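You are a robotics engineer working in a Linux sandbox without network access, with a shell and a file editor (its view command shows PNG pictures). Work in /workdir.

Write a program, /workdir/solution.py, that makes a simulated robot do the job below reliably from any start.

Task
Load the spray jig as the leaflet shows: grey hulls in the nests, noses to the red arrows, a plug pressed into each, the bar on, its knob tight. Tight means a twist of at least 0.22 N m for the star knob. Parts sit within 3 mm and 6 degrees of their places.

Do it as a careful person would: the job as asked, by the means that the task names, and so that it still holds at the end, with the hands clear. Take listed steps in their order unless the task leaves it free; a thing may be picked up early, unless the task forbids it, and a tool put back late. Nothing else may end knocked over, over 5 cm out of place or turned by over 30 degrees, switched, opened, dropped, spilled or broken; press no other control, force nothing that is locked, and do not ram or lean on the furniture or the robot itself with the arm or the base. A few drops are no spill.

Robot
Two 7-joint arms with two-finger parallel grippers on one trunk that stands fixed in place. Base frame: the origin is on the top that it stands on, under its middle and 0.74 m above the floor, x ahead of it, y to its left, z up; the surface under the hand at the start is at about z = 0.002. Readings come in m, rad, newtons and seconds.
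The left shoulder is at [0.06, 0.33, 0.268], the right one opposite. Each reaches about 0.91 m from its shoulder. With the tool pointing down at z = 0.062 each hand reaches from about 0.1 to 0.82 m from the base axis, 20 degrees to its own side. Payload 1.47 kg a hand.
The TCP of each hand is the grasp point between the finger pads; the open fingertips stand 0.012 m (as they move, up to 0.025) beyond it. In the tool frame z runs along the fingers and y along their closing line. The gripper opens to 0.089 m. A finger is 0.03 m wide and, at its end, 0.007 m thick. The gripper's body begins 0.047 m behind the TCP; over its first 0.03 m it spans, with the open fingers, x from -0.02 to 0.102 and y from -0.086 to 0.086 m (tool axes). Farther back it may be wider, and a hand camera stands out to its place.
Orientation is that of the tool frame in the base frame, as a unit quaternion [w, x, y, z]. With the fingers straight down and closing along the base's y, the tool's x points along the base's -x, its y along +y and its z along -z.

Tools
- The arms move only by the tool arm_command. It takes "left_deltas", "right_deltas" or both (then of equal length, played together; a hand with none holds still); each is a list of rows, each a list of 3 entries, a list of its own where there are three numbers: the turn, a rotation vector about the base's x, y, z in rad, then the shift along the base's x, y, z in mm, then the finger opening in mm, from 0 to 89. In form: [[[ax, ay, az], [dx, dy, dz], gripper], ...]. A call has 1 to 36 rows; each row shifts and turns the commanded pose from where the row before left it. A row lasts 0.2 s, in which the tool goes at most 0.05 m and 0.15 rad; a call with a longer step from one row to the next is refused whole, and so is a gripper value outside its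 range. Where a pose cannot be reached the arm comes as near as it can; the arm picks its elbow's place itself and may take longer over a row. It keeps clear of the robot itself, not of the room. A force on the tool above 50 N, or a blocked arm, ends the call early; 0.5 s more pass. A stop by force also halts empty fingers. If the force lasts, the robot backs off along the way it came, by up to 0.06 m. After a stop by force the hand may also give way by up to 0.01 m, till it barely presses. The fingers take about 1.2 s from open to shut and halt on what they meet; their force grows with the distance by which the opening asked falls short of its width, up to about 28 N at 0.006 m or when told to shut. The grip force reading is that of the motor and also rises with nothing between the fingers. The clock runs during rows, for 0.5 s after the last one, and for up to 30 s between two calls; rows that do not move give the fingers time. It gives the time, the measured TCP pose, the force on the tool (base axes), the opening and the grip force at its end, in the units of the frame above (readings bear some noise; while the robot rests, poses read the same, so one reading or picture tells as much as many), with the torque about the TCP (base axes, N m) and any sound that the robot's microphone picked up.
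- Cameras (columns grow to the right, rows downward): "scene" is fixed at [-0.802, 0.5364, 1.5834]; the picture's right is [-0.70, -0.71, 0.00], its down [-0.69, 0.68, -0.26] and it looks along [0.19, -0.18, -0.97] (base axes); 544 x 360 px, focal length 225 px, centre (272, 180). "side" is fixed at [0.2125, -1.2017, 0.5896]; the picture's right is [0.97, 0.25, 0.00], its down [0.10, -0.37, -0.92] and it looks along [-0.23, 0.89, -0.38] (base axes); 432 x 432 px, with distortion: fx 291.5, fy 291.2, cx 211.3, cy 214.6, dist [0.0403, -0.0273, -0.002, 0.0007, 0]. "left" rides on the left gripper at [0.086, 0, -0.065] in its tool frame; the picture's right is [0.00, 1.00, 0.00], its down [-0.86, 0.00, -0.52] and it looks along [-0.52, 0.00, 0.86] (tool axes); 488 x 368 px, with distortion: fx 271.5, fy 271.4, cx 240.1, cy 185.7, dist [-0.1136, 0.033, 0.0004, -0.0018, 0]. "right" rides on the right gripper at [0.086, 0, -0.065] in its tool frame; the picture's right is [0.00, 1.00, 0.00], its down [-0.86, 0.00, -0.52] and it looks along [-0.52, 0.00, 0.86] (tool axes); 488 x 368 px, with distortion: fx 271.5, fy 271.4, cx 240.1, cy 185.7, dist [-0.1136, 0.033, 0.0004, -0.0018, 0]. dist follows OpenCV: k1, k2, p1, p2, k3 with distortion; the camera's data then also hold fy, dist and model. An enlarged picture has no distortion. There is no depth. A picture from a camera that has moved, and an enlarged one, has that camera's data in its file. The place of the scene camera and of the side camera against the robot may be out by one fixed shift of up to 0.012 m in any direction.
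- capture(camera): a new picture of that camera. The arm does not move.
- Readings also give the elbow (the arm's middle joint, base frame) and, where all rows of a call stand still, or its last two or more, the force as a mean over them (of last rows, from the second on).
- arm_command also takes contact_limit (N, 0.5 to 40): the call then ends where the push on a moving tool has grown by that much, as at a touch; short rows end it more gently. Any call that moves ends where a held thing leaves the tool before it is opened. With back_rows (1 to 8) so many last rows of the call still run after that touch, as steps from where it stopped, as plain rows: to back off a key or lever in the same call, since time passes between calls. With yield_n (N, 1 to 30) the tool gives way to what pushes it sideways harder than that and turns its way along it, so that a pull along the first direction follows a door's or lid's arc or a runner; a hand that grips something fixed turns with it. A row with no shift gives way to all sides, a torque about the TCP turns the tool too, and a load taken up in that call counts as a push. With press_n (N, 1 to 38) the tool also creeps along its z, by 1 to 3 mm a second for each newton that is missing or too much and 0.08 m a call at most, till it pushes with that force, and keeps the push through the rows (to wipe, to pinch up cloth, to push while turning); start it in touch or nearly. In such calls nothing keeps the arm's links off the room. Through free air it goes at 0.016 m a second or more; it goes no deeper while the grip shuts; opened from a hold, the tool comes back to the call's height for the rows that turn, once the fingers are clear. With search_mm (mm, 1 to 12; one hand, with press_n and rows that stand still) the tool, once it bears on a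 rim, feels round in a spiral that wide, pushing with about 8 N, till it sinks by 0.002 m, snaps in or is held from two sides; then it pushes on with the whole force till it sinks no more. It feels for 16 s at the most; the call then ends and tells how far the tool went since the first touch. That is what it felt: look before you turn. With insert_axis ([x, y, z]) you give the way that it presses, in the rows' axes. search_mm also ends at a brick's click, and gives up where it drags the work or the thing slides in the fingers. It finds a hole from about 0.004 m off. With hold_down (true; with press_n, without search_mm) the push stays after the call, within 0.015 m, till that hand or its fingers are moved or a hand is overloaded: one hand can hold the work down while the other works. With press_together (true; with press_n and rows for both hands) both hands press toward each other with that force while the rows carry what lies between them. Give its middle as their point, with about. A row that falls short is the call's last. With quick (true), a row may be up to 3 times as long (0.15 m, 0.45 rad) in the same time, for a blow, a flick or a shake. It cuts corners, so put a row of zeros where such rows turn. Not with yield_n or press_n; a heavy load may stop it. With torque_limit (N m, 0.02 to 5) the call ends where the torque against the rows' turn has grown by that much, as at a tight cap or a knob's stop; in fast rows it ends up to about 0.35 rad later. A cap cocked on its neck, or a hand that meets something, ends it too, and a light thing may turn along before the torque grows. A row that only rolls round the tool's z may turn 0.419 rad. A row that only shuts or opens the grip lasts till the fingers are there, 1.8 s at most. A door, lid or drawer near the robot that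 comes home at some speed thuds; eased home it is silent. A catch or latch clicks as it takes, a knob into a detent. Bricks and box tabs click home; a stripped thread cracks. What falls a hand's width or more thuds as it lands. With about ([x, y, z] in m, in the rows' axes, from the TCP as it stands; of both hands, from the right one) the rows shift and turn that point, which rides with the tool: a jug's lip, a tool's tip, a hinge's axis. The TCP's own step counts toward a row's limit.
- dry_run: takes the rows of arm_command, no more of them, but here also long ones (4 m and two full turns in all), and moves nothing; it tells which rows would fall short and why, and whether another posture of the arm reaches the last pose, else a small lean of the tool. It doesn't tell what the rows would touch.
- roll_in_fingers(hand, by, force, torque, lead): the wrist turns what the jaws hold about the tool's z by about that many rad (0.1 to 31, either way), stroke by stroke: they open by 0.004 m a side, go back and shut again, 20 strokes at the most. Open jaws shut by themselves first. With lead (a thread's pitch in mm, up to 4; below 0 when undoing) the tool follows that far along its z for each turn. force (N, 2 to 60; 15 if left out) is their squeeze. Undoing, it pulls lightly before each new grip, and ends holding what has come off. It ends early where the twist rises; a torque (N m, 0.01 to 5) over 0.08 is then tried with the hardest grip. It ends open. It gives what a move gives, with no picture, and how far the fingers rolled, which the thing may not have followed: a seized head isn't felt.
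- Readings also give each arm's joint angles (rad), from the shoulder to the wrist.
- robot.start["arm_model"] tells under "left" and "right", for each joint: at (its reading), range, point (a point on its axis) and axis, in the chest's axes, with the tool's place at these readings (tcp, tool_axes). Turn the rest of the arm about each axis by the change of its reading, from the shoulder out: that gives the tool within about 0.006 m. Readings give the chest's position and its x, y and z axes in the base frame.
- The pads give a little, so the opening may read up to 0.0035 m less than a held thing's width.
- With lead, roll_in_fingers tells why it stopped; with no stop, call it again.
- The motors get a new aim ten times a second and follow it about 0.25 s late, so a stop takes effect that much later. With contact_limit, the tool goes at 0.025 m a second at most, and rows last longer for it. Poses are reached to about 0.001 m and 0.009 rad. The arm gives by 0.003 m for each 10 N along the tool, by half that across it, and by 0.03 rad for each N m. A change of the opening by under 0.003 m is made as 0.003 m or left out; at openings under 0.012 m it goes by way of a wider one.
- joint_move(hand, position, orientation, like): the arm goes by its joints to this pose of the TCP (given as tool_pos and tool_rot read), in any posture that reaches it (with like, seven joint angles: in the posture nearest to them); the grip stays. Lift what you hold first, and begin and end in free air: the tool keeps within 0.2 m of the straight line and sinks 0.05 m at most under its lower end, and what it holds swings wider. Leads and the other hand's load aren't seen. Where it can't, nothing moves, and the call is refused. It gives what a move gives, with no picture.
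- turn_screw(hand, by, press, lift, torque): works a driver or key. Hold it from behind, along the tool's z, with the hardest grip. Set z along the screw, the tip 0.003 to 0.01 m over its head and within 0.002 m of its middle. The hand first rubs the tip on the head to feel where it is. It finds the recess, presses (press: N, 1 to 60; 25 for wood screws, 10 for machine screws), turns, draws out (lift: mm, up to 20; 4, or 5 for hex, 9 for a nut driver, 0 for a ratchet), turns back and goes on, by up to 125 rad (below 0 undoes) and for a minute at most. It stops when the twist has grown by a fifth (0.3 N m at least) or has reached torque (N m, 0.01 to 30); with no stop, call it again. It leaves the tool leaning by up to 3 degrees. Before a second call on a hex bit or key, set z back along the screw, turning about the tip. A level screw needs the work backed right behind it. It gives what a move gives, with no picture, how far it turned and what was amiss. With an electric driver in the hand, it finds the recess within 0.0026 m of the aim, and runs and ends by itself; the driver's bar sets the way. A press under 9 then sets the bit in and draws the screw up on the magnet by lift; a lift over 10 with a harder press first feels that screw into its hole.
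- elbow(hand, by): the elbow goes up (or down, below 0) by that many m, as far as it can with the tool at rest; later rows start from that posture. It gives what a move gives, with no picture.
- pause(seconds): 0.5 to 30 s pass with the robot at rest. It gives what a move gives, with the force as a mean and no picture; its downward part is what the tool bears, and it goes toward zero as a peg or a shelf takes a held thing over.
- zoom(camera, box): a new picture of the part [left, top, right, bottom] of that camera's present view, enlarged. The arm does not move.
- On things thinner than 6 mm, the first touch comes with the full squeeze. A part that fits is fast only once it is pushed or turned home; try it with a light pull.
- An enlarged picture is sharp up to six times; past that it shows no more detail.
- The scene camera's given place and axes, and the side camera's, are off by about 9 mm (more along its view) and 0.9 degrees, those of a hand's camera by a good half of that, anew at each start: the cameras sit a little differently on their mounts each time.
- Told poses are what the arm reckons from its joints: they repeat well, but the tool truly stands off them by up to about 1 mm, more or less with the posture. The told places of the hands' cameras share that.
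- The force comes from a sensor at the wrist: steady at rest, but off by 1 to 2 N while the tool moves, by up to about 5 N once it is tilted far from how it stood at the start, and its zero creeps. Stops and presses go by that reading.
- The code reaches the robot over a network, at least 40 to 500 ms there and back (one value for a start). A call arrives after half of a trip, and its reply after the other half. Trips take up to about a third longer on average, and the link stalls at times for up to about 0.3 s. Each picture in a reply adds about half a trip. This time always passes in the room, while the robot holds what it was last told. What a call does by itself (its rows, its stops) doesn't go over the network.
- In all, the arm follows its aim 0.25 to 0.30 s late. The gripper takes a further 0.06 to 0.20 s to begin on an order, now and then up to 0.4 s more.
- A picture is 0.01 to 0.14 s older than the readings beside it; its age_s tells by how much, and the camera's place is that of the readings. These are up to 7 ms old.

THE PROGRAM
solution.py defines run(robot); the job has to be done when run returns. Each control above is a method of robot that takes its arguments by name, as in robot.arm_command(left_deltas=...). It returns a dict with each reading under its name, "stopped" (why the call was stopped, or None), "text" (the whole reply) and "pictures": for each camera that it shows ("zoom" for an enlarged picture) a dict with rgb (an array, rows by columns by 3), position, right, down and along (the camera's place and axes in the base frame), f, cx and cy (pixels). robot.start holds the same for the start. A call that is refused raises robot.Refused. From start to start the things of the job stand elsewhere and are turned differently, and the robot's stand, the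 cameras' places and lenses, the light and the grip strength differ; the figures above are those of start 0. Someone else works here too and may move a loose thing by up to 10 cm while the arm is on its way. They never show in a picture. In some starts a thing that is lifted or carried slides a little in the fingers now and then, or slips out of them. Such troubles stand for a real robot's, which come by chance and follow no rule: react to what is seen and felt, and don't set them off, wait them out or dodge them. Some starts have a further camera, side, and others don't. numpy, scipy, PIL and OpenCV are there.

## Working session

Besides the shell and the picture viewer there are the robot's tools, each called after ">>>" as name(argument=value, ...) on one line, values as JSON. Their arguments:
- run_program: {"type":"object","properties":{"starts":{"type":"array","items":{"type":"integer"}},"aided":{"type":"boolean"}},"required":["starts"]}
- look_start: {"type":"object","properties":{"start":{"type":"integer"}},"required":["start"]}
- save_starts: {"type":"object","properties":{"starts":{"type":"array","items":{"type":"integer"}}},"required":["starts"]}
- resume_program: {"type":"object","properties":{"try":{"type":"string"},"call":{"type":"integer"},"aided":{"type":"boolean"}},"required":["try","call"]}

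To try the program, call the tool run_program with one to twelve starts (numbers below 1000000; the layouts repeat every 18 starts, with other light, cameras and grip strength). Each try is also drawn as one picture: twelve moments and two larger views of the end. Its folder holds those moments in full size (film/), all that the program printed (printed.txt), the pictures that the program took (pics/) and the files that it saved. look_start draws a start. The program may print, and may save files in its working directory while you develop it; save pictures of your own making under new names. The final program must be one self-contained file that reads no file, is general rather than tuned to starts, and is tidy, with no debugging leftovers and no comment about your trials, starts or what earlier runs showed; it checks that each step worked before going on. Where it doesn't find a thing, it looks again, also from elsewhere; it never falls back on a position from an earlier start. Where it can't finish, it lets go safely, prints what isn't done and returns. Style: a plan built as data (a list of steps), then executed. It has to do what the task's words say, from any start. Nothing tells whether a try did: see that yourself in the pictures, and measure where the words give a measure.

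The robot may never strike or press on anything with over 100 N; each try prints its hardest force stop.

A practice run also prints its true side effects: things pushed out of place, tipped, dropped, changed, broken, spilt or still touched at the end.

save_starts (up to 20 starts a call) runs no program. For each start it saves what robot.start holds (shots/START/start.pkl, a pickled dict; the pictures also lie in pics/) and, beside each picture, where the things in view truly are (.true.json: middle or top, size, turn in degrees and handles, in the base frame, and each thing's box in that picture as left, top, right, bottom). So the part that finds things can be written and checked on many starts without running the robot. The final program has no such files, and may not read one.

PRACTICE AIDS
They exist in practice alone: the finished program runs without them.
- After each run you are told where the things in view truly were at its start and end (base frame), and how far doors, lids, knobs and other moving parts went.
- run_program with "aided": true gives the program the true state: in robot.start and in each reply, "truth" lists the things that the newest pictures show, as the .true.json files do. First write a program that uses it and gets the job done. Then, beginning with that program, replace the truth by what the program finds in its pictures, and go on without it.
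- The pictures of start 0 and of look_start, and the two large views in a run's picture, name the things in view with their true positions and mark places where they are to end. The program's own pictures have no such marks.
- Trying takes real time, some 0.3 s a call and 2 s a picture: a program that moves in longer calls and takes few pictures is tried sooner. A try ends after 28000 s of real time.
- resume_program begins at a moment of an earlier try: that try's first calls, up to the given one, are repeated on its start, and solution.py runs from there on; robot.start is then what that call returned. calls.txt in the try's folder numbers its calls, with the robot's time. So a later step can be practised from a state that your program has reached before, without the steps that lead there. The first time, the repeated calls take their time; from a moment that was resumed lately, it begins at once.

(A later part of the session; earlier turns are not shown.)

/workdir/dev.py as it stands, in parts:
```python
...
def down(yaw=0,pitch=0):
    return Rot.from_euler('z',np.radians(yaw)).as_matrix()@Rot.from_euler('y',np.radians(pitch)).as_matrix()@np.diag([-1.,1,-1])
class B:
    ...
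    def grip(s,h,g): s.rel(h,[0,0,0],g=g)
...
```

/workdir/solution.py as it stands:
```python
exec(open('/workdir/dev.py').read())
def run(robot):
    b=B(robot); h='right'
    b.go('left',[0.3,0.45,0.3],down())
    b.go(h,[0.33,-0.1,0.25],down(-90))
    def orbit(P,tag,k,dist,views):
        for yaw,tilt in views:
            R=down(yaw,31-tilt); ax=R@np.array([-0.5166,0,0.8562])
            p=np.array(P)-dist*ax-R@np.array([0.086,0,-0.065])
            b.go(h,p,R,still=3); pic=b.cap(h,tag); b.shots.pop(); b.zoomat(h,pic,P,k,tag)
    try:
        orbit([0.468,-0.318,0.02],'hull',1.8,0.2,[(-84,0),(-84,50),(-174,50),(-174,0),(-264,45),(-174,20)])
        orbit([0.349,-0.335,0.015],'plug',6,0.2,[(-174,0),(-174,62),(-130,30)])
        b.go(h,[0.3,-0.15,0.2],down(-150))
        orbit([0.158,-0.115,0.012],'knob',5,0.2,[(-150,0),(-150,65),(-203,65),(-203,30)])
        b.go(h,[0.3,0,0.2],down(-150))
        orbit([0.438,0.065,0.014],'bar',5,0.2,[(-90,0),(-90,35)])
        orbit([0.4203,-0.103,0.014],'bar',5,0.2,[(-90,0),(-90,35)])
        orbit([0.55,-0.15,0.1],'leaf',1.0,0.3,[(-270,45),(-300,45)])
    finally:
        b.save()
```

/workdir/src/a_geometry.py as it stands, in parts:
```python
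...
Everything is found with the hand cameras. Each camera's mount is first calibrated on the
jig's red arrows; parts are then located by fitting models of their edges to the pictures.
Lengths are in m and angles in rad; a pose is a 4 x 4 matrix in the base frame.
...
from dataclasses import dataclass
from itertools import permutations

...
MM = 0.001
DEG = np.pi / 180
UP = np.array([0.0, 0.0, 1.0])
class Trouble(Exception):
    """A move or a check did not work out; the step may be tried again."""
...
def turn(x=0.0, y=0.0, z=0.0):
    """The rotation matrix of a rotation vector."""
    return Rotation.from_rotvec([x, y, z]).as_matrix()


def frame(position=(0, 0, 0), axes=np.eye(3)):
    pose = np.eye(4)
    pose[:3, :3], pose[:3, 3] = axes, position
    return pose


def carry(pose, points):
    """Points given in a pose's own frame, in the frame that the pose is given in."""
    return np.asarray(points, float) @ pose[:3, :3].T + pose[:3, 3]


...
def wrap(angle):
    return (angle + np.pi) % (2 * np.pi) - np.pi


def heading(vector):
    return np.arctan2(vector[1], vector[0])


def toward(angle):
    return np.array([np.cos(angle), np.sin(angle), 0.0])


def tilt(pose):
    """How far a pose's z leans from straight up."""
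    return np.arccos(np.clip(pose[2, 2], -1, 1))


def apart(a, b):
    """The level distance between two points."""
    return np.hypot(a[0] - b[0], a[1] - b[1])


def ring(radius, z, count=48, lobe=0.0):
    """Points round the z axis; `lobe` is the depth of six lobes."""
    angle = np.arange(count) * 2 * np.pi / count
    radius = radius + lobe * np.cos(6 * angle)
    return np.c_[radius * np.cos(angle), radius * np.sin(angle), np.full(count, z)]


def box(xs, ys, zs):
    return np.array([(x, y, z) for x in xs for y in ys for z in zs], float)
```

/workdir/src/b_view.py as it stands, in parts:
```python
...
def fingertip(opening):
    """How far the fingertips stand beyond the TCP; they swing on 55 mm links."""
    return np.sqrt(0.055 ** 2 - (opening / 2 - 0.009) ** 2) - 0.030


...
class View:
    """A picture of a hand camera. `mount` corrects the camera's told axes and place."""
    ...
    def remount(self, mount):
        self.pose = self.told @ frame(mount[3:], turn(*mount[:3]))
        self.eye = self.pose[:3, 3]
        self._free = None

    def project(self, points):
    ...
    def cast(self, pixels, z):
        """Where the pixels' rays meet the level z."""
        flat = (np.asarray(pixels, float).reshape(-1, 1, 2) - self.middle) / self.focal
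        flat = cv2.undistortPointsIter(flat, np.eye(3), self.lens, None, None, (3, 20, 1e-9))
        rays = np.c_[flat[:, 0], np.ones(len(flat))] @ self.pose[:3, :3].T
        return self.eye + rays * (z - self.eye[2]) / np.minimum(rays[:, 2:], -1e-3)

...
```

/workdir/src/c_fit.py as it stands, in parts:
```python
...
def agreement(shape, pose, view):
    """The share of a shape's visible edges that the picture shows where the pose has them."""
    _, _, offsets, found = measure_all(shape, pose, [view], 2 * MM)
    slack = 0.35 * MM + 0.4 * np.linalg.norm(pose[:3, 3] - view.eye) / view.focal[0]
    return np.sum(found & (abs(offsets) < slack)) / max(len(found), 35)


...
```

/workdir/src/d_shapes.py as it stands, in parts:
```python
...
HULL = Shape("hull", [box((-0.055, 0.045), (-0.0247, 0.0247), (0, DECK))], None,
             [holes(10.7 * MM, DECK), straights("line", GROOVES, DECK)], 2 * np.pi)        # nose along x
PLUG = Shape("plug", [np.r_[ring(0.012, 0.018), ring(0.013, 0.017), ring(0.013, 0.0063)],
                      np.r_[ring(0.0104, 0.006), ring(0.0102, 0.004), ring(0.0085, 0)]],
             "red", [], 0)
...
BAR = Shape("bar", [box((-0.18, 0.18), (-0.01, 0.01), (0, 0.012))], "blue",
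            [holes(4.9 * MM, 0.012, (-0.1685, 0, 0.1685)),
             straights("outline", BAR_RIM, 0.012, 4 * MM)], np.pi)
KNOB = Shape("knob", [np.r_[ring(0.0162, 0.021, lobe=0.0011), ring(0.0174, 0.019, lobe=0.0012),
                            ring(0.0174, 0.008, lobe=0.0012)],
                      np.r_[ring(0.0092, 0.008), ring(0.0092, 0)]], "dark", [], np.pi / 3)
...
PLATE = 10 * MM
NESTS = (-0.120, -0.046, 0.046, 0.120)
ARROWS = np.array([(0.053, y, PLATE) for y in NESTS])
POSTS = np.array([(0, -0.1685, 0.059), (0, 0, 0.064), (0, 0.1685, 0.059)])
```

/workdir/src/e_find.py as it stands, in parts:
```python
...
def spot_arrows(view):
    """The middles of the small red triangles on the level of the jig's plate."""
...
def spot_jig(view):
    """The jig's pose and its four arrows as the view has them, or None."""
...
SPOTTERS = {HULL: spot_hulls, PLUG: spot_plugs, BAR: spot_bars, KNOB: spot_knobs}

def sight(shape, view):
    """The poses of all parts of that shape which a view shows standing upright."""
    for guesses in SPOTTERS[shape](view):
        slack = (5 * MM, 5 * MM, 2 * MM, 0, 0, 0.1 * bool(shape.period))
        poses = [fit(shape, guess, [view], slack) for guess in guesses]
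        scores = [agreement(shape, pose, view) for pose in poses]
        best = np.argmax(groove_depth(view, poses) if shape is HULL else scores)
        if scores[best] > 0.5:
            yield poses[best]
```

```bash
cd /workdir && cat > src/f_arm.py <<'E'
# ---------------------------------------------------------------- the arms

DOWN = np.diag([-1.0, 1.0, -1.0])
WIDE = 0.089                # the widest opening
TRAVEL = 0.080              # nothing on the bench but the leaflet stands this high


def stance(position, yaw, lean=0.0):
    """A pose of the tool. Its camera faces along `yaw`; `lean` tips it toward straight down."""
    return frame(position, turn(z=yaw) @ turn(y=lean) @ DOWN)


def attitude(tool):
    """The tool's yaw, lean and roll."""
    return Rotation.from_matrix(tool[:3, :3] @ DOWN).as_euler("ZYX")


def raised(pose, by):
    return frame(UP * by) @ pose


def hand_points(opening):
    """Points all over the fingers, the gripper and its camera, in the tool frame."""
    tip, half, span = fingertip(opening), opening / 2, np.linspace
    finger = np.r_[box(span(-PAD_HALF, PAD_HALF, 5), (half, half + 0.007), span(tip - 0.04, tip, 6)),
                   box((-0.009, 0, 0.009), [half + 0.013], span(tip - 0.05, tip - 0.008, 6)),
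                   box((-0.012, 0.012), span(half + 0.016, half / 2 + 0.063, 5), [-0.048])]
    body = box(span(-0.02, 0.102, 8), span(-0.04, 0.04, 5), (-0.047, -0.08))
    wrist = box((-0.045, 0.045), (-0.045, 0.045), (-0.12, -0.17, -0.22))
    return np.r_[finger, finger * (1, -1, 1), body, wrist]


class Arm:
    def __init__(self, robot, name):
        self.robot, self.name = robot, name
        self.side = 1 if name == "left" else -1
        self.shoulder = np.array(robot.start["arm_model"][name]["point"][0])
        self.mount = np.zeros(6)    # correction of the camera's told axes and place
        self.jig = None             # the jig's pose as this arm reckons it
        self.held = None            # the shape in the fingers
        self.grip = None            # its pose in the tool frame
        self.read(robot.start)
        self.asked = self.opening

    def read(self, reply):
        w, x, y, z = reply[f"{self.name}_tool_rot"]
        self.tool = frame(reply[f"{self.name}_tool_pos"], Rotation.from_quat([x, y, z, w]).as_matrix())
        self.opening = reply[f"{self.name}_gripper_width"]
        self.wrist = reply[f"{self.name}_joint angles"][6]
        return reply

    def look(self):
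        reply = self.read(self.robot.capture(camera=self.name))
        return View(reply["pictures"][self.name], self.tool, self.opening, self.mount)

    def easy_yaw(self, position):
        """The yaw that has the wrist in the middle of its range: the camera on the outside."""
        return heading(position - self.shoulder) + self.side * np.pi

    def twist(self, tool):
        """How far from the middle of its range the wrist is at that pose."""
        return wrap(attitude(tool)[0] - self.easy_yaw(tool[:3, 3]))

    def rows(self, route, step, spin):
        """The rows that lead through the poses of a route, the wrist staying in its range."""
        here, rows = self.tool, []
        angles = attitude(here)
        wound = self.easy_yaw(here[:3, 3]) + self.side * self.wrist
        start = np.r_[here[:3, 3], wound + wrap(angles[0] - wound), angles[1:]]
        for goal in route:
            end = np.r_[goal[:3, 3], self.easy_yaw(goal[:3, 3]) + self.twist(goal), attitude(goal)[1:]]
            way = end - start
            count = int(max(np.linalg.norm(way[:3]) / step, np.abs(way[3:]).sum() / spin)) + 1
            for state in np.linspace(start, end, count + 1)[1:]:
                axes = Rotation.from_euler("ZYX", state[3:]).as_matrix() @ DOWN
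                rotation = Rotation.from_matrix(axes @ here[:3, :3].T).as_rotvec().round(3)
                shift = ((state[:3] - here[:3, 3]) / MM).round(1)
                here = frame(here[:3, 3] + shift * MM, turn(*rotation) @ here[:3, :3])
                rows.append([rotation.tolist(), shift.tolist(), self.asked / MM])
            start = end
        return rows

    def command(self, rows, **options):
        for first in range(0, len(rows), 36):
            deltas = {f"{self.name}_deltas": rows[first:first + 36]}
            reply = self.read(self.robot.arm_command(**deltas, **options))
            if reply["stopped"]:
                break
        return reply

    def rest(self, count):
        return [[[0, 0, 0], [0, 0, 0], self.asked / MM]] * count

    def reaches(self, route):
        try:
            reply = self.robot.dry_run(**{f"{self.name}_deltas": self.rows(route, 0.15, 0.8)})
        except self.robot.Refused:
            return False
        return "every row is in reach" in reply["text"]

    def follow(self, route):
        """Move through free air."""
        reply = self.command(self.rows(route, 0.025 if self.held else 0.045, 0.14) + self.rest(2))
        if reply["stopped"]:
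            raise Trouble(f"the {self.name} arm was stopped: {reply['stopped']}")
        if np.linalg.norm((self.tool - route[-1])[:3, 3]) > 8 * MM:
            raise Trouble(f"the {self.name} arm fell short")

    def feel(self, goal, force, step=4 * MM):
        """Move slowly till the goal is reached or the push has grown by that force."""
        return self.command(self.rows([goal], step, 0.05) + self.rest(1), contact_limit=force)

    def set_fingers(self, opening):
        self.asked = opening
        self.command(self.rest(1))

    def aloft(self, tool, height=TRAVEL):
        """That pose, raised if need be so that the hand and its load are above that height."""
        points = hand_points(self.opening)
        if self.held:
            points = np.r_[points, carry(self.grip, self.held.points)]
        return raised(tool, max(0, height - carry(tool, points)[:, 2].min()))

    def route(self, goal):
        """Up, across and down to a pose."""
        return [self.aloft(self.tool), self.aloft(goal), goal]

    def go(self, goals):
        """Go to the first of these poses that is in reach."""
        for goal in goals:
            if self.reaches(self.route(goal)):
                return self.follow(self.route(goal))
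        raise Trouble(f"the {self.name} arm can't get there")

    def park(self):
        spot = self.shoulder + (0.25, 0.17 * self.side, 0.3)
        if apart(self.tool[:3, 3], spot) > 0.02:
            self.go([stance(spot, self.easy_yaw(spot))])

    def outlook(self, spot, distance, swing=0.0, lean=23 * DEG):
        """A pose from which the camera sees a spot at that distance, clear of the fingers."""
        tool = stance(spot, self.easy_yaw(spot) + swing, lean)
        return tool @ frame(-CAMERA_AT - distance * turn(y=-23 * DEG) @ UP)
E
cat > src/g_bench.py <<'E'
# ---------------------------------------------------------------- room to move

Block = namedtuple("Block", "pose low high")


def block_of(shape, pose):
    return Block(pose, shape.points.min(axis=0), shape.points.max(axis=0))


def fixtures(jig):
    """The jig's posts, and the slope on which the leaflet stands somewhere behind it."""
    posts = [Block(jig, (-0.007, y - 0.007, 0), (0.007, y + 0.007, z)) for _, y, z in POSTS]
    slope = jig @ frame((LEAFLET, 0, 0), turn(y=-30 * DEG))
    return posts + [Block(slope, (-0.3, -0.29, 0), (0, 0.29, 0.31))]


def clearance(points, blocks):
    """The least distance from points to blocks; it is below zero where they overlap."""
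    least = np.inf
    for pose, low, high in blocks:
        local = carry(np.linalg.inv(pose), points)
        out = np.maximum(low - local, local - high)
        distance = np.linalg.norm(np.maximum(out, 0), axis=1) + np.minimum(out.max(axis=1), 0)
        least = min(least, distance.min())
    return least


def crowding(tool, opening, blocks):
    """By how many mm the hand at that pose lacks a comfortable distance from things."""
    points = carry(tool, hand_points(opening))
    body = points[hand_points(opening)[:, 2] < -0.045]
    return max(0, 4 * MM - min(clearance(points, blocks), body[:, 2].min() - 0.014)) / MM


# ---------------------------------------------------------------- how the parts are held

# at: where along its x the part is taken; width: its size between the fingers; play: how much
# wider they open; gap: from its underside up to the fingertips; yaws: of the tool against it.
Hold = namedtuple("Hold", "at width play gap yaws")
HOLDS = {HULL: Hold(-0.025, 0.0495, 0.015, 0.007, (0, 180)),
         PLUG: Hold(0, 0.026, 0.018, 0.007, range(0, 360, 30)),
         BAR: Hold(0, 0.020, 0.014, 0.003, (0, 180)),
         KNOB: Hold(0, 0.034, 0.020, 0.008, range(30, 360, 60))}
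LEANS = (0, -15, 15, -25, 25, -35, 35, 45)


def grasps(shape, part):
    """The poses of the tool in which its fingers can shut on a part."""
    hold = HOLDS[shape]
    for yaw, lean in product(np.array(hold.yaws) * DEG, np.array(LEANS) * DEG):
        # A leaning pad stands on one corner, which then has to be near the part's middle.
        inset = min(PAD_HALF * np.cos(lean), 3.5 * MM / max(abs(np.tan(lean)), 1e-3))
        edge = -1 if lean < 0 else 1
        corner = np.array([hold.at, 0, hold.gap]) + edge * inset * toward(yaw)
        yield part @ stance(corner, yaw, lean) @ frame((edge * PAD_HALF, 0, -fingertip(hold.width)))


def alike(shape, pose):
    """The poses in which a part looks and works as it does in that one."""
    period = shape.period or 30 * DEG
    return [pose @ frame(axes=turn(z=k * period)) for k in range(round(2 * np.pi / period))]


def strain(arm, tool):
    """How awkward a pose is: the wrist near its stops, the tool leaning, the elbow folded."""
    wrist = carry(tool, (0, 0, -0.25))
    stretch = apart(wrist, arm.shoulder)
    return ((arm.twist(tool) / 2.4) ** 4 + 2 * np.arccos(min(1, -tool[2, 2]))
            + 40 * max(0, 0.21 - stretch) + 10 * max(0, stretch - 0.55))
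E
cat > src/h_job.py <<'E'
# ---------------------------------------------------------------- the job

def calibrate(sightings, jig):
    """The camera mount and jig pose that explain the arrows seen: (view, pixel, arrow)."""
    def posed(state):
        return frame(jig[:3, 3] + state[6:9], turn(z=state[9]) @ jig[:3, :3])

    def misses(state):
        rows = []
        for view, pixel, arrow in sightings:
            view.remount(state[:6])
            place = carry(posed(state), arrow)
            rows.append((view.cast(pixel, place[2])[0] - place)[:2] / (0.3 * MM))
        return np.r_[np.ravel(rows), state / ([0.015] * 3 + [0.008] * 3 + [1, 1, 1 * MM, 1])]

    result = least_squares(misses, np.zeros(10), loss="soft_l1", x_scale=0.01)
    if np.median(abs(result.fun[:-10])) > 2:
        raise Trouble("the views of the arrows don't agree")
    return result.x[:6], posed(result.x)


class Job:
    def __init__(self, robot):
        self.robot = robot
        self.arms = [Arm(robot, "left"), Arm(robot, "right")]
        self.arm = None         # the one at work; the other is parked
        self.loose = []         # (shape, pose) of the parts about the one that was last found
        self.seated = {}        # step -> (shape, pose) of the parts in the jig

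    # ------------------------------------------------------------ arms and views

    def use(self, arm):
        self.arm = arm
        for other in self.arms:
            if other is not arm:
                other.park()
        return arm

    def by_distance(self, spot):
        return sorted(self.arms, key=lambda arm: apart(arm.shoulder, spot) - 0.1 * (arm is self.arm))

    def blocks(self, arm, but=None):
        parts = self.loose + list(self.seated.values())
        return fixtures(arm.jig) + [block_of(shape, pose) for shape, pose in parts if pose is not but]

    def overlook(self, arm, spot, distance=0.3):
        """Take a picture of a spot from above."""
        poses = [arm.outlook(spot, distance, swing * DEG, lean * DEG)
                 for lean in (23, 5, -15) for swing in (0, 60, -60)]
        if arm.jig is not None:
            poses = [pose for pose in poses if not crowding(pose, arm.opening, fixtures(arm.jig))]
        self.use(arm).go(poses)
        return arm.look()

    # ------------------------------------------------------------ the jig

    def find_jig(self, arm):
        known = [other.jig[:3, 3] for other in self.arms if other.jig is not None]
        for spot in known + [np.array([x, y, 0]) for x in (0.3, 0.2, 0.4) for y in (0.05, -0.15, 0.25)]:
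            view = self.overlook(arm, spot, 0.38)
            if spot_jig(view):
                return view
        raise Trouble("the jig's arrows are nowhere to be seen")

    def learn_jig(self, name):
        """Look at the arrows from several sides, for the jig's pose and the camera's mount."""
        arm = next(arm for arm in self.arms if arm.name == name)
        views = [self.find_jig(arm)]
        jig, _ = spot_jig(views[0])
        middle = carry(jig, ARROWS.mean(axis=0))
        for swing, lean, distance in ((-100, 10, 0.24), (0, 0, 0.2), (100, 10, 0.24)):
            arm.go([arm.outlook(middle, distance, swing * share * DEG, lean * DEG) for share in (1, 0.6)])
            views.append(arm.look())
        sightings = []
        for view in views:
            for seen in spot_arrows(view):
                gaps = np.linalg.norm(carry(jig, ARROWS) - seen, axis=1)
                if gaps.min() < 0.025:
                    sightings.append((view, view.project(seen), ARROWS[gaps.argmin()]))
        if len(sightings) < 11:
            raise Trouble("too few of the arrows were seen")
        arm.mount, arm.jig = calibrate(sightings, jig)

    # ------------------------------------------------------------ finding and picking up

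    def is_loose(self, arm, shape, pose):
        """False for what is in its place already, and for the pictures on the leaflet."""
        x, y, _ = carry(np.linalg.inv(arm.jig), pose[:3, 3])
        printed = x < LEAFLET - 0.015 and abs(y) < 0.29 or x < LEAFLET - 0.12
        return not printed and not any(shape is other and apart(pose[:3, 3], seat[:3, 3]) < 0.02
                                       for other, seat in self.seated.values())

    def search(self, shape, near):
        """Look about, nearest places first, for a loose part: its pose and the view of it."""
        spots = [carry(self.arms[0].jig, (x, y, 0)) for x, y in LOOKOUTS]
        for spot in sorted(spots, key=lambda spot: apart(spot, near)):
            arm = self.by_distance(spot)[0]
            view = self.overlook(arm, spot, 0.34)
            self.loose = [(kind, pose) for kind in SPOTTERS for pose in sight(kind, view)
                          if self.is_loose(arm, kind, pose)]
            found = [pose for kind, pose in self.loose if kind is shape]
            if found:
                return min(found, key=lambda pose: apart(pose[:3, 3], near)), view
        raise Trouble(f"no loose {shape.name} is to be seen")

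    def placings(self, arm, shape, grip, seat):
        """(cost, tool pose) for the ways to bring a part so gripped to a pose, best first."""
        tools = [pose @ np.linalg.inv(grip) for pose in alike(shape, seat)]
        opening, blocks = HOLDS[shape].width + 0.01, self.blocks(arm)
        return sorted(((strain(arm, tool) + crowding(tool, opening, blocks), tool) for tool in tools),
                      key=lambda option: option[0])

    def approach(self, shape, part, seat, own):
        """Choose the arm and the grasp for a part, and bring the open hand above it."""
        hold = HOLDS[shape]
        options = []
        for arm, tool in product(self.arms, grasps(shape, part)):
            cost = strain(arm, tool) + crowding(tool, hold.width + hold.play, self.blocks(arm, own))
            if cost < 12:
                onward = self.placings(arm, shape, np.linalg.inv(tool) @ part, arm.jig @ seat)[0][0]
                options.append((cost + min(onward, 4) + 0.3 * (arm is not self.arm), arm, tool))
        for _, arm, tool in sorted(options, key=lambda option: option[0])[:40]:
            route = self.use(arm).route(arm.aloft(tool))
            if arm.reaches(route + [tool]):
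                arm.asked = hold.width + hold.play
                arm.follow(route)
                return arm, np.linalg.inv(part) @ tool
        raise Trouble(f"the {shape.name} is out of reach")

    def pick(self, shape, seat, near):
        """Find a part, take it and lift it. It is looked at anew each time the hand has moved."""
        own, far = self.search(shape, near)
        part = own
        for _ in range(3):
            arm, grasp = self.approach(shape, part, seat, own)
            close = arm.look()
            found = [pose for pose in sight(shape, close) if self.is_loose(arm, shape, pose)]
            if not found:
                raise Trouble(f"the {shape.name} is no longer there")
            seen = min(found, key=lambda pose: apart(pose[:3, 3], part[:3, 3]))
            seen = min(alike(shape, seen), key=lambda pose: angle_between(pose, part))
            stayed = apart(seen[:3, 3], part[:3, 3]) < 8 * MM and angle_between(seen, part) < 0.3
            part = seen
            if stayed:
                break
            far = close
        else:
            raise Trouble(f"the {shape.name} keeps moving")
        part = fit(shape, part, [far, close], lying(shape))
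        arm.follow([raised(part @ grasp, 0.035)])
        if arm.feel(part @ grasp, 6)["stopped"]:
            raise Trouble(f"the fingers met something beside the {shape.name}")
        last = arm.look()
        if agreement(shape, fit(shape, part, [last], lying(shape)), last) < 0.5:
            raise Trouble(f"the {shape.name} is not between the fingers")
        part = fit(shape, part, [close, last], lying(shape))
        arm.set_fingers(0)
        if abs(arm.opening - HOLDS[shape].width) > 5 * MM:
            raise Trouble(f"the fingers did not shut on the {shape.name}")
        self.loose = [(kind, pose) for kind, pose in self.loose if pose is not own]
        arm.held, arm.grip = shape, np.linalg.inv(arm.tool) @ part
        arm.grip[1, 3] = 0
        arm.follow([arm.aloft(arm.tool)])
        self.regard(arm)
        return arm

    def regard(self, arm):
        """See how the part sits in the fingers."""
        shape, view = arm.held, arm.look()
        slack = (5 * MM, 2 * MM, 3 * MM, 0.005, 0.15, 0.03 * bool(shape.period))
        pose = fit(shape, arm.tool @ arm.grip, [view], slack, arm.tool[:3, :3])
        if agreement(shape, pose, view) < 0.6:
            raise Trouble(f"the {shape.name} is not in the fingers as it was")
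        arm.grip = np.linalg.inv(arm.tool) @ pose

    # ------------------------------------------------------------ putting down

    def release(self, arm):
        arm.set_fingers(min(WIDE, arm.opening + 0.011))
        arm.held = None
        arm.follow([arm.aloft(arm.tool)])

    def bring(self, arm, poses, limit):
        """Carry the held part above the first of these poses that can be reached; return it."""
        for pose in poses:
            for cost, tool in self.placings(arm, arm.held, arm.grip, pose)[:4]:
                route = arm.route(arm.aloft(tool))
                if cost < limit and arm.reaches(route + [tool]):
                    arm.follow(route)
                    return tool @ arm.grip
        return None

    def lower(self, arm, pose, free):
        """Lower the held part onto a pose, by feel from `free` above it; how far short it stops."""
        self.regard(arm)
        for _ in range(2):
            arm.follow([raised(pose, free) @ np.linalg.inv(arm.grip)])
        reply = arm.feel(raised(pose, -4 * MM) @ np.linalg.inv(arm.grip), 4, 2 * MM)
        return (arm.tool @ arm.grip - pose)[2, 3]

    def put_aside(self, arm):
        """Set the held part down where it is easy to take it anew; return that place."""
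        spots = [arm.jig @ frame((x, y, 0.002)) for x in (0.115, 0.14) for y in np.arange(-4, 5) * 0.04]
        blocks = self.blocks(arm)
        spots = [spot for spot in spots if clearance(carry(spot, ring(0.04, 0.005)), blocks) > 0]
        spots.sort(key=lambda spot: abs(apart(spot[:3, 3], arm.shoulder) - 0.35))
        pose = self.bring(arm, spots, 8)
        if pose is None:
            raise Trouble(f"there is no room to set the {arm.held.name} down")
        self.lower(arm, pose, 8 * MM)
        self.release(arm)
        return pose[:3, 3]

    def load(self, shape, seat, near, free):
        """Fetch a part and set it on its seat in the jig; return the arm, still holding it."""
        near = carry(self.arms[0].jig, near)
        for _ in range(3):
            arm = self.pick(shape, seat, near)
            upright = shape is not KNOB or tilt(arm.grip) > 175 * DEG
            pose = self.bring(arm, [arm.jig @ seat], 5) if upright else None
            if pose is not None:
                short = self.lower(arm, pose, free)
                if short > 3 * MM:
                    raise Trouble(f"the {shape.name} does not go onto its seat")
                return arm
            near = self.put_aside(arm)
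        raise Trouble(f"no grasp brings the {shape.name} to its seat")

    def inspect(self, arm, shape, seat):
        """Check in a picture from above that a part is on its seat."""
        seat = arm.jig @ seat
        view = arm.look()
        slack = (5 * MM, 5 * MM, 0, 0, 0, 0.1 * bool(shape.period))
        pose = max((fit(shape, guess, [view], slack) for guess in alike(shape, seat)[:1]),
                   key=lambda pose: agreement(shape, pose, view))
        if agreement(shape, pose, view) < 0.6 or apart(pose[:3, 3], seat[:3, 3]) > 2 * MM:
            raise Trouble(f"the {shape.name} is not on its seat")
        return pose

    # ------------------------------------------------------------ the steps

    def nest_hull(self, y):
        seat = frame((0, y, PLATE))
        arm = self.load(HULL, seat, (-0.05, np.sign(y) * 0.35, 0), 8 * MM)
        self.release(arm)
        self.seated[HULL, y] = HULL, self.inspect(arm, HULL, seat)

    def press_plug(self, y):
        seat = frame((0, y, 0.0242))
        arm = self.load(PLUG, raised(seat, 1.4 * MM), (0.05, np.sign(y) * 0.35, 0), 10 * MM)
        self.release(arm)
        top = carry(arm.jig @ seat, (0, 0, 0.018 + fingertip(0)))
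        tool = stance(top, arm.easy_yaw(top))
        arm.asked = 0
        arm.go([raised(tool, 0.04)])
        arm.follow([raised(tool, 6 * MM)])
        reply = arm.feel(raised(tool, -10 * MM), 22, 1 * MM)
        arm.asked = 0.05
        arm.asked = 0
        arm.follow([raised(tool, 0.03)])
        arm.asked = 0.06
        arm.follow([arm.aloft(tool)])
        self.seated[PLUG, y] = PLUG, self.inspect(arm, PLUG, seat)

    def lay_bar(self):
        seat = frame((0, 0, 0.043), turn(z=np.pi / 2))
        arm = self.load(BAR, seat, (-0.13, 0, 0), 26 * MM)
        self.release(arm)
        self.seated[BAR] = BAR, self.inspect(arm, BAR, seat)

    def screw_knob(self):
        arm = self.load(KNOB, frame((0, 0, 0.062)), (0.15, 0, 0), 7 * MM)
        arm.held = None
        for _ in range(3):
            reply = arm.read(self.robot.roll_in_fingers(hand=arm.name, by=25, force=15, torque=0.32, lead=1.25))
            if reply["stopped"]:
                break
        arm.asked = arm.opening
        arm.follow([arm.aloft(arm.tool)])

    def clear_hands(self):
        for arm in self.arms:
            arm.park()

    def recover(self):
        for arm in self.arms:
            if arm.held:
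                self.put_aside(arm)
            arm.set_fingers(min(WIDE, max(arm.opening + 0.011, arm.asked)))
            arm.follow([arm.aloft(arm.tool)])


Step = namedtuple("Step", "goal action arguments")
PLAN = ([Step(f"jig located with the {name} camera", Job.learn_jig, (name,)) for name in ("left", "right")]
        + [Step(f"hull in nest {n}", Job.nest_hull, (y,)) for n, y in enumerate(NESTS[::-1], 1)]
        + [Step(f"plug in hull {n}", Job.press_plug, (y,)) for n, y in enumerate(NESTS, 1)]
        + [Step("bar on its posts", Job.lay_bar, ()),
           Step("knob tight", Job.screw_knob, ()),
           Step("hands clear", Job.clear_hands, ())])


def run(robot):
    job = Job(robot)
    for index, step in enumerate(PLAN):
        for _ in range(3):
            try:
                step.action(job, *step.arguments)
                print("done:", step.goal)
                break
            except Trouble as trouble:
                print(f"{step.goal}: {trouble}")
                job.recover()
        else:
            print("Not done:", "; ".join(step.goal for step in PLAN[index:]))
            return
E
python3 - <<'E'
p='/workdir/src/a_geometry.py'; s=open(p).read()
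s=s.replace("import permutations","import permutations, product")
s=s.replace('''def apart(a, b):''','''def angle_between(a, b):
    return Rotation.from_matrix(a[:3, :3].T @ b[:3, :3]).magnitude()


def apart(a, b):''')
open(p,'w').write(s)
p='/workdir/src/d_shapes.py'; s=open(p).read()
s+='''LEAFLET = -0.165            # the nearest that its front edge comes
LOOKOUTS = [(-0.02, -0.35), (-0.02, 0.35), (0.16, 0), (-0.07, 0), (0.2, -0.2), (0.2, 0.2),
            (-0.1, -0.45), (-0.1, 0.45)]
'''
open(p,'w').write(s)
p='/workdir/src/e_find.py'; s=open(p).read()
s=s.replace('''def sight(shape, view):''','''def lying(shape):
    """The slack for fitting a part that stands on the bench."""
    return 5 * MM, 5 * MM, 2 * MM, 0, 0, 0.1 * bool(shape.period)


def sight(shape, view):''').replace('''        slack = (5 * MM, 5 * MM, 2 * MM, 0, 0, 0.1 * bool(shape.period))
        poses = [fit(shape, guess, [view], slack) for guess in guesses]''','''        poses = [fit(shape, guess, [view], lying(shape)) for guess in guesses]''')
open(p,'w').write(s)
E
cat > devtail.py <<'E'


# ======== development wrapper
import pickle as _pk, time as _tm, traceback as _tb, sys as _sys
np.set_printoptions(precision=4, suppress=True, linewidth=200)
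_run = run
_LOG = []
_ST = {"n": 0, "truth": None, "t": 0}
def _show(pose):
    return f"[{pose[0,3]*1000:.1f} {pose[1,3]*1000:.1f} {pose[2,3]*1000:.1f}] yaw {np.degrees(heading(pose[:3,0])):.1f} up({np.degrees(pose[0,2]):.1f},{np.degrees(pose[1,2]):.1f},{pose[2,2]:.2f})"
def _where():
    f = _sys._getframe(2); out = []
    while f:
        if f.f_code.co_name not in ("_w", "run", "<module>", "command", "call", "<lambda>", "<listcomp>", "<genexpr>") and f.f_code.co_filename == _where.__code__.co_filename: out.append(f.f_code.co_name)
        f = f.f_back
    return "<".join(out[:4])
class _Proxy:
    def __init__(s, r): s._r = r; s.start = r.start; s.Refused = r.Refused
    def __getattr__(s, k):
        f = getattr(s._r, k)
        def call(**a):
            _ST["n"] += 1
            try: r = f(**a)
            except Exception as e:
                print(f"   #{_ST['n']} {k} REFUSED {e}"); raise
            if k == "dry_run":
                if "every row is in reach" not in r["text"]: print(f"   #{_ST['n']} dry {list(a)[0][:1]} {_where()}: {r['text'][:230]!r}")
                return r
            h = a.get("hand") or a.get("camera") or ("left" if "left_deltas" in a else "right")
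            _ST["t"] = r["time_s"]
            if k in ("capture", "zoom"):
                p = dict(list(r["pictures"].values())[0]); p["rgb"] = cv2.imencode(".png", np.asarray(p["rgb"], np.uint8))[1]
                arm = [x for x in _ST["job"].arms if x.name == h][0]
                p.update(cam=h, n=_ST["n"], tag=_where(), read={x: y for x, y in r.items() if x not in ("pictures", "text")}, mount=arm.mount, jig=arm.jig, held=arm.held and arm.held.name, grip=arm.grip)
                _LOG.append(p); _ST["truth"] = r.get("truth")
                print(f"   #{_ST['n']} {r['time_s']:.0f}s pic{len(_LOG)-1} {h[0]} {_where()}")
            else:
                q = r[h + "_tool_rot"]; at = np.degrees(attitude(frame(axes=Rotation.from_quat([*q[1:], q[0]]).as_matrix()))).round(1)
                ex = {x: y for x, y in r.items() if x in ("heard", "fingers rolled", "strokes", "stops so far")}
                st = r["stopped"] and ("TOUCH" if "as much as was asked" in r["stopped"] else r["stopped"])
                print(f"   #{_ST['n']} {r['time_s']:.0f}s {h[0]} {_where()} {(np.array(r[h+'_tool_pos'])*1000).round(1)} {at} q7 {r[h+'_joint angles'][6]:.2f} F{r[h+'_contact_force']} w{r[h+'_gripper_width']*1000:.1f} {st or ''} {ex or ''}")
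            return r
        return call
def _truth(shape, pose):
    T = _ST["truth"]
    if not T: return ""
    if isinstance(T, dict): T = T.get("things", [])
    c = [x for x in T if x["name"].endswith(shape.name)]
    if not c: return ""
    m = carry(pose, shape.middle + (-0.005 * (shape is HULL), 0, 0))
    k = min(c, key=lambda x: np.linalg.norm(np.array(x["centre"]) - m))
    return f" | true {k['centre']} yaw {k['yaw']} tilt {k.get('tilt')} err {((m - k['centre'])*1000).round(1)}"
_fit = fit
def fit(shape, pose, views, *a, **k):
    out = _fit(shape, pose, views, *a, **k)
    w = _sys._getframe(1).f_code.co_name
    if w not in ("sight", "<listcomp>", "_quiet"):
        print(f"      fit {w} {shape.name} x{len(views)} {_show(out)} moved {((out-pose)[:3,3]*1000).round(1)} agree {[round(agreement(shape,out,v),2) for v in views]}{_truth(shape,out)}")
    return out
_sight = sight
def sight(shape, view, *a, **k):
    out = list(_sight(shape, view, *a, **k))
    for p in out: print(f"      sight {shape.name} {_show(p)} agree {agreement(shape,p,view):.2f}{_truth(shape,p)}")
    return out
_cal = calibrate
def calibrate(s, j):
    m, jig = _cal(s, j); e = []
    for view, pixel, arrow in s:
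        view.remount(m); pl = carry(jig, arrow); e.append(np.linalg.norm(view.cast(pixel, pl[2])[0] - pl) * 1000)
    print("      CAL", (m * 1000).round(1), _show(jig), "res", np.round(e, 1))
    return m, jig
_init = Job.__init__
def _w(s, r): _init(s, r); _ST["job"] = s
Job.__init__ = _w
def run(robot):
    t = _tm.time(); c = _tm.process_time()
    try:
        if "_before" in globals(): _before(robot)
        _run(_Proxy(robot))
    except Exception: print("CRASH", _tb.format_exc())
    finally:
        _pk.dump(_LOG, open("log.pkl", "wb"))
        print(f"END real {_tm.time()-t:.0f}s cpu {_tm.process_time()-c:.0f}s robot {_ST['t']:.0f}s calls {_ST['n']} pics {len(_LOG)}")
E
cat > build.py <<'E'
import glob,sys
s='\n\n'.join(open(f).read().strip('\n')+'\n' for f in sorted(glob.glob('/workdir/src/[a-z]_*.py')))
if 'final' not in sys.argv:
    s+=open('/workdir/devtail.py').read()
    for x in sys.argv[1:]: s+='\n'+open('/workdir/'+x).read()
compile(s,'solution.py','exec')
open('/workdir/solution.py','w').write(s)
print(len(s.splitlines()),'lines')
E
python3 build.py && python3 -c "
exec(open('solution.py').read())
for l in (0,-25,25):
  for g in grasps(PLUG,frame()):
    if abs(attitude(g)[0])<1e-3 and abs(attitude(g)[1]-l*DEG)<1e-3: P=carry(g,hand_points(0.026)); i=P[:,2].argmin(); print(l,g[:3,3],P[i])
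"
```

```text
1088 lines
0 [0.     0.     0.0319] [0.016 0.013 0.007]
-25 [-0.0035  0.      0.0363] [-0.0075  0.013   0.007 ]
25 [0.0035 0.     0.0363] [0.0075 0.013  0.007 ]
```

>>> run_program(starts=[0], aided=true)

```text
start 0: the program ran to its end; ended at 13 s after 5 calls; force stops 0; side effects: none; picture: runs/010_start0/film.png
truly, at the start (base frame, m): primed hull middle [0.313, 0.486, 0.017], turned -70.0 degrees; primed hull middle [0.338, 0.408, 0.017], turned -75.0 degrees; primed hull middle [0.456, -0.237, 0.017], turned 100.0 degrees; primed hull middle [0.468, -0.318, 0.017], turned -84.0 degrees; clamp bar middle [0.438, 0.065, 0.008], turned -96.0 degrees; masking plug middle [0.224, 0.372, 0.015], turned -72.0 degrees; masking plug middle [0.338, -0.254, 0.015], turned -82.0 degrees; masking plug middle [0.349, -0.335, 0.015], turned -82.0 degrees; star knob middle [0.158, -0.115, 0.011], turned 157.0 degrees; blue kitting tray middle [0.283, 0.434, 0.007], turned -72.0 degrees; leaflet middle [0.599, 0.06, 0.133], turned -91.0 degrees
truly, at the end (base frame, m): primed hull middle [0.313, 0.486, 0.017], turned -70.0 degrees; primed hull middle [0.338, 0.408, 0.017], turned -75.0 degrees; primed hull middle [0.456, -0.237, 0.017], turned 100.0 degrees; primed hull middle [0.468, -0.318, 0.017], turned -84.0 degrees; clamp bar middle [0.438, 0.065, 0.008], turned -96.0 degrees; masking plug middle [0.199, 0.45, 0.015], turned -72.0 degrees; masking plug middle [0.224, 0.372, 0.015], turned -72.0 degrees; masking plug middle [0.338, -0.254, 0.015], turned -82.0 degrees; masking plug middle [0.349, -0.335, 0.015], turned -82.0 degrees; star knob middle [0.158, -0.115, 0.011], turned 157.0 degrees; shipping label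 middle [0.209, -0.66, 0.075], turned -90.0 degrees; label feeder middle [0.235, -0.66, 0.038], turned -90.0 degrees; blue kitting tray middle [0.418, -0.284, 0.007], turned -82.0 degrees; leaflet middle [0.599, 0.06, 0.133], turned -91.0 degrees; green model box middle [0.024, -0.62, 0.021], turned -2.0 degrees; blue kitting tray middle [0.283, 0.434, 0.007], turned -72.0 degrees
   #2 7s r follow<go<park<use [ 310.2 -500.1  299.8] [145.7  -0.1   0. ] q7 0.05 F[-0.2, 0.1, -0.3] w88.9  
   #4 13s l follow<go<overlook<find_jig [265.6  91.2 286.1] [130.6  23.   -0.2] q7 -0.35 F[-0.1, 0.5, -0.4] w88.9  
CRASH Traceback (most recent call last):
  File "solution.py", line 1084, in run
    _run(_Proxy(robot))
    ~~~~^^^^^^^^^^^^^^^
  File "solution.py", line 997, in run
    step.action(job, *step.arguments)
    ~~~~~~~~~~~^^^^^^^^^^^^^^^^^^^^^^
  File "solution.py", line 758, in learn_jig
    views = [self.find_jig(arm)]
             ~~~~~~~~~~~~~^^^^^
  File "solution.py", line 750, in find_jig
    view = self.overlook(arm, spot, 0.38)
  File "solution.py", line 743, in overlook
    return arm.look()
           ~~~~~~~~^^
  File "solution.py", line 527, in look
    reply = self.read(self.robot.capture(camera=self.name))
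                      ~~~~~~~~~~~~~~~~~~^^^^^^^^^^^^^^^^^^
  File "solution.py", line 1035, in call
    _ST["t"] = r["time_s"]
               ~^^^^^^^^^^
KeyError: 'time_s'

END real 10s cpu 0s robot 13s calls 5 pics 0
```

```bash
cd /workdir && cat > solution.py <<'E'
def run(robot):
    r=robot.capture(camera='left')
    print(r.keys(), r['text'], {k:v for k,v in r['pictures']['left'].items() if k!='rgb'})
    print(r.get('truth'))
    r=robot.pause(seconds=0.5); print(r['text'])
    r=robot.dry_run(left_deltas=[[[0,0,0],[10,0,0],50]]); print(r)
    print(robot.start['text'])
E
```

```text
(no output)
```

>>> run_program(starts=[0], aided=true)

```text
start 0: the program ran to its end; ended at 2 s after 3 calls; force stops 0; side effects: none; picture: runs/011_start0/film.png
truly, at the start (base frame, m): primed hull middle [0.313, 0.486, 0.017], turned -70.0 degrees; primed hull middle [0.338, 0.408, 0.017], turned -75.0 degrees; primed hull middle [0.456, -0.237, 0.017], turned 100.0 degrees; primed hull middle [0.468, -0.318, 0.017], turned -84.0 degrees; clamp bar middle [0.438, 0.065, 0.008], turned -96.0 degrees; masking plug middle [0.224, 0.372, 0.015], turned -72.0 degrees; masking plug middle [0.338, -0.254, 0.015], turned -82.0 degrees; masking plug middle [0.349, -0.335, 0.015], turned -82.0 degrees; star knob middle [0.158, -0.115, 0.011], turned 157.0 degrees; blue kitting tray middle [0.283, 0.434, 0.007], turned -72.0 degrees; leaflet middle [0.599, 0.06, 0.133], turned -91.0 degrees
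truly, at the end (base frame, m): primed hull middle [0.313, 0.486, 0.017], turned -70.0 degrees; primed hull middle [0.338, 0.408, 0.017], turned -75.0 degrees; primed hull middle [0.456, -0.237, 0.017], turned 100.0 degrees; primed hull middle [0.468, -0.318, 0.017], turned -84.0 degrees; clamp bar middle [0.438, 0.065, 0.008], turned -96.0 degrees; masking plug middle [0.224, 0.372, 0.015], turned -72.0 degrees; masking plug middle [0.338, -0.254, 0.015], turned -82.0 degrees; masking plug middle [0.349, -0.335, 0.015], turned -82.0 degrees; star knob middle [0.158, -0.115, 0.011], turned 157.0 degrees; blue kitting tray middle [0.283, 0.434, 0.007], turned -72.0 degrees; leaflet middle [0.599, 0.06, 0.133], turned -91.0 degrees
, 0.2681]
chest axes: [[1.0, 0.0, 0.0], [0.0, 1.0, 0.0], [0.0, 0.0, 1.0]]
{'stopped': None, 'text': 'every row is in reach', 'every row is in reach': '', 'truth': [{'name': 'primed hull', 'centre': [0.313, 0.486, 0.017], 'size': [0.05, 0.104, 0.022], 'yaw': -70.0, 'tilt': 0, 'foot_top_z': [0.006, 0.028]}, {'name': 'primed hull', 'centre': [0.338, 0.408, 0.017], 'size': [0.05, 0.104, 0.022], 'yaw': -75.0, 'tilt': 0, 'foot_top_z': [0.006, 0.028]}, {'name': 'primed hull', 'centre': [0.456, -0.237, 0.017], 'size': [0.05, 0.104, 0.022], 'yaw': 100.0, 'tilt': 0, 'foot_top_z': [0.006, 0.028]}, {'name': 'primed hull', 'centre': [0.468, -0.318, 0.017], 'size': [0.05, 0.104, 0.022], 'yaw': -84.0, 'tilt': 0, 'foot_top_z': [0.006, 0.028]}, {'name': 'clamp bar', 'centre': [0.438, 0.065, 0.008], 'size': [0.36, 0.02, 0.012], 'yaw': -96.0, 'tilt': 0, 'foot_top_z': [0.002, 0.014]}, {'name': 'masking plug', 'centre': [0.224, 0.372, 0.015], 'size': [0.026, 0.026, 0.018], 'yaw': -72.0, 'tilt': 0, 'foot_top_z': [0.006, 0.024]}, {'name': 'masking plug', 'centre':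 [0.338, -0.254, 0.015], 'size': [0.026, 0.026, 0.018], 'yaw': -82.0, 'tilt': 0, 'foot_top_z': [0.006, 0.024]}, {'name': 'masking plug', 'centre': [0.349, -0.335, 0.015], 'size': [0.026, 0.026, 0.018], 'yaw': -82.0, 'tilt': 0, 'foot_top_z': [0.006, 0.024]}, {'name': 'star knob', 'centre': [0.158, -0.115, 0.011], 'size': [0.037, 0.032, 0.021], 'yaw': 157.0, 'tilt': 0, 'foot_top_z': [0.0, 0.021]}, {'name': 'blue kitting tray', 'centre': [0.283, 0.434, 0.007], 'size': [0.19, 0.26, 0.011], 'yaw': -72.0, 'tilt': 0, 'foot_top_z': [0.002, 0.013]}, {'name': 'leaflet', 'centre': [0.599, 0.06, 0.133], 'size': [0.42, 0.193, 0.265], 'yaw': -91.0, 'tilt': 0, 'foot_top_z': [0.0, 0.265]}], 'pictures': {}}
time_s: 0.0
left_tool_pos: [0.3669, 0.2823, 0.3701]
left_tool_rot: [-0.001, 0.0, 1.0, 0.0]
left_contact_force: [0.0, 0.0, 0.0]
left_wrist_torque: [0.0, 0.0, 0.0]
left_gripper_width: 0.0889
left_grasp_force: 0.1
left_joint angles: [0.848, -0.644, -0.459, 2.128, -0.269, 1.606, -2.679]
left_elbow: [-0.014, 0.449, 0.5309]
right_tool_pos: [0.3182, -0.0384, 0.3719]
right_tool_rot: [0.0, 0.0, 1.0, 0.0]
right_contact_force: [0.0, 0.0, 0.0]
right_wrist_torque: [0.0, 0.0, 0.0]
right_gripper_width: 0.0889
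right_grasp_force: 0.1
right_joint angles: [0.723, -0.29, 0.101, 1.925, 0.03, 1.506, -2.323]
right_elbow: [0.031, -0.348, 0.5641]
chest position: [-0.0001, 0.0001, 0.2681]
chest axes: [[1.0, -0.0002, 0.0], [0.0002, 1.0, 0.0], [0.0, 0.0, 1.0]]
```

```bash
cd /workdir && cut -c1-700 runs/011_start0/printed.txt | head -30
```

```text
dict_keys(['stopped', 'text', 'taken', 'truth', 'pictures']) taken {'position': array([0.2817, 0.2821, 0.4342]), 'right': array([-0.0013,  1.    , -0.0017]), 'down': array([0.8562, 0.002 , 0.5165]), 'along': array([ 5.165e-01, -8.000e-04, -8.562e-01]), 'f': 271.5, 'cx': 240.1, 'cy': 185.7, 'fy': 271.4, 'dist': array([-0.1136,  0.033 ,  0.0004, -0.0018,  0.    ]), 'model': 'radial', 'age_s': 0.028}
[{'name': 'primed hull', 'centre': [0.313, 0.486, 0.017], 'size': [0.05, 0.104, 0.022], 'yaw': -70.0, 'tilt': 0, 'foot_top_z': [0.006, 0.028]}, {'name': 'primed hull', 'centre': [0.338, 0.408, 0.017], 'size': [0.05, 0.104, 0.022], 'yaw': -75.0, 'tilt': 0, 'foot_top_z': [0.006, 0.028]}, {'name': 'primed hull', 'centre': [0.456, -0.237, 0.017], 'size': [0.05, 0.104, 0.022], 'yaw': 100.0, 'tilt': 0, 'foot_top_z': [0.006, 0.028]}, {'name': 'primed hull', 'centre': [0.468, -0.318, 0.017], 'size': [0.05, 0.104, 0.022], 'yaw': -84.0, 'tilt': 0, 'foot_top_z': [0.006, 0.028]}, {'name': 'clamp bar', 'centre': [0.438, 0.065, 0.008], 'size': [0.36, 0.02, 0.012], 'yaw': -96.0, 'tilt': 0, 'foot_top_z': [0
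time_s: 1.5
left_tool_pos: [0.3669, 0.2824, 0.3701]
left_tool_rot: [-0.001, 0.0, 1.0, 0.0]
left_contact_force: [0.0, 0.0, 0.0]
left_mean force: [-0.01, -0.01, -0.02]
left_wrist_torque: [0.0, 0.0, 0.0]
left_gripper_width: 0.0889
left_grasp_force: 0.0
left_joint angles: [0.848, -0.644, -0.459, 2.128, -0.269, 1.606, -2.679]
left_elbow: [-0.014, 0.449, 0.5309]
right_tool_pos: [0.3182, -0.0383, 0.3719]
right_tool_rot: [0.0, 0.0, 1.0, 0.0]
right_contact_force: [0.1, 0.0, 0.0]
right_mean force: [0.0, 0.01, 0.02]
right_wrist_torque: [0.0, 0.01, 0.0]
right_gripper_width: 0.0889
right_grasp_force: 0.1
right_joint angles: [0.723, -0.29, 0.101, 1.925, 0.03, 1.506, -2.323]
right_elbow: [0.031, -0.348, 0.5641]
chest position: [-0.0001, 0.0001, 0.2681]
chest axes: [[1.0, 0.0, 0.0], [0.0, 1.0, 0.0], [0.0, 0.0, 1.0]]
{'stopped': None, 'text': 'every row is in reach', 'every row is in reach': '', 'truth': [{'name': 'primed hull', 'centre': [0.313, 0.486, 0.017], 'size': [0.05, 0.104, 0.022], 'yaw': -70.0, 'tilt': 0, 'foot_top_z': [0.006, 0.028]}, {'name': 'primed hull', 'centre': [0.338, 0.408, 0.017], 'size': [0.05, 0.104, 0.022], 'yaw': -75.0, 'tilt': 0, 'foot_top_z': [0.006, 0.028]}, {'name': 'primed hull', 'centre': [0.456, -0.237, 0.017], 'size': [0.05, 0.104, 0.022], 'yaw': 100.0, 'tilt': 0, 'foot_top_z': [0.006, 0.028]}, {'name': 'primed hull', 'centre': [0.468, -0.318, 0.017], 'size': [0.05, 0.104, 0.022], 'yaw': -84.0, 'tilt': 0, 'foot_top_z': [0.006, 0.028]}, {'name': 'clamp bar', 'centre': [0.4
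time_s: 0.0
left_tool_pos: [0.3669, 0.2823, 0.3701]
left_tool_rot: [-0.001, 0.0, 1.0, 0.0]
left_contact_force: [0.0, 0.0, 0.0]
left_wrist_torque: [0.0, 0.0, 0.0]
left_gripper_width: 0.0889
```

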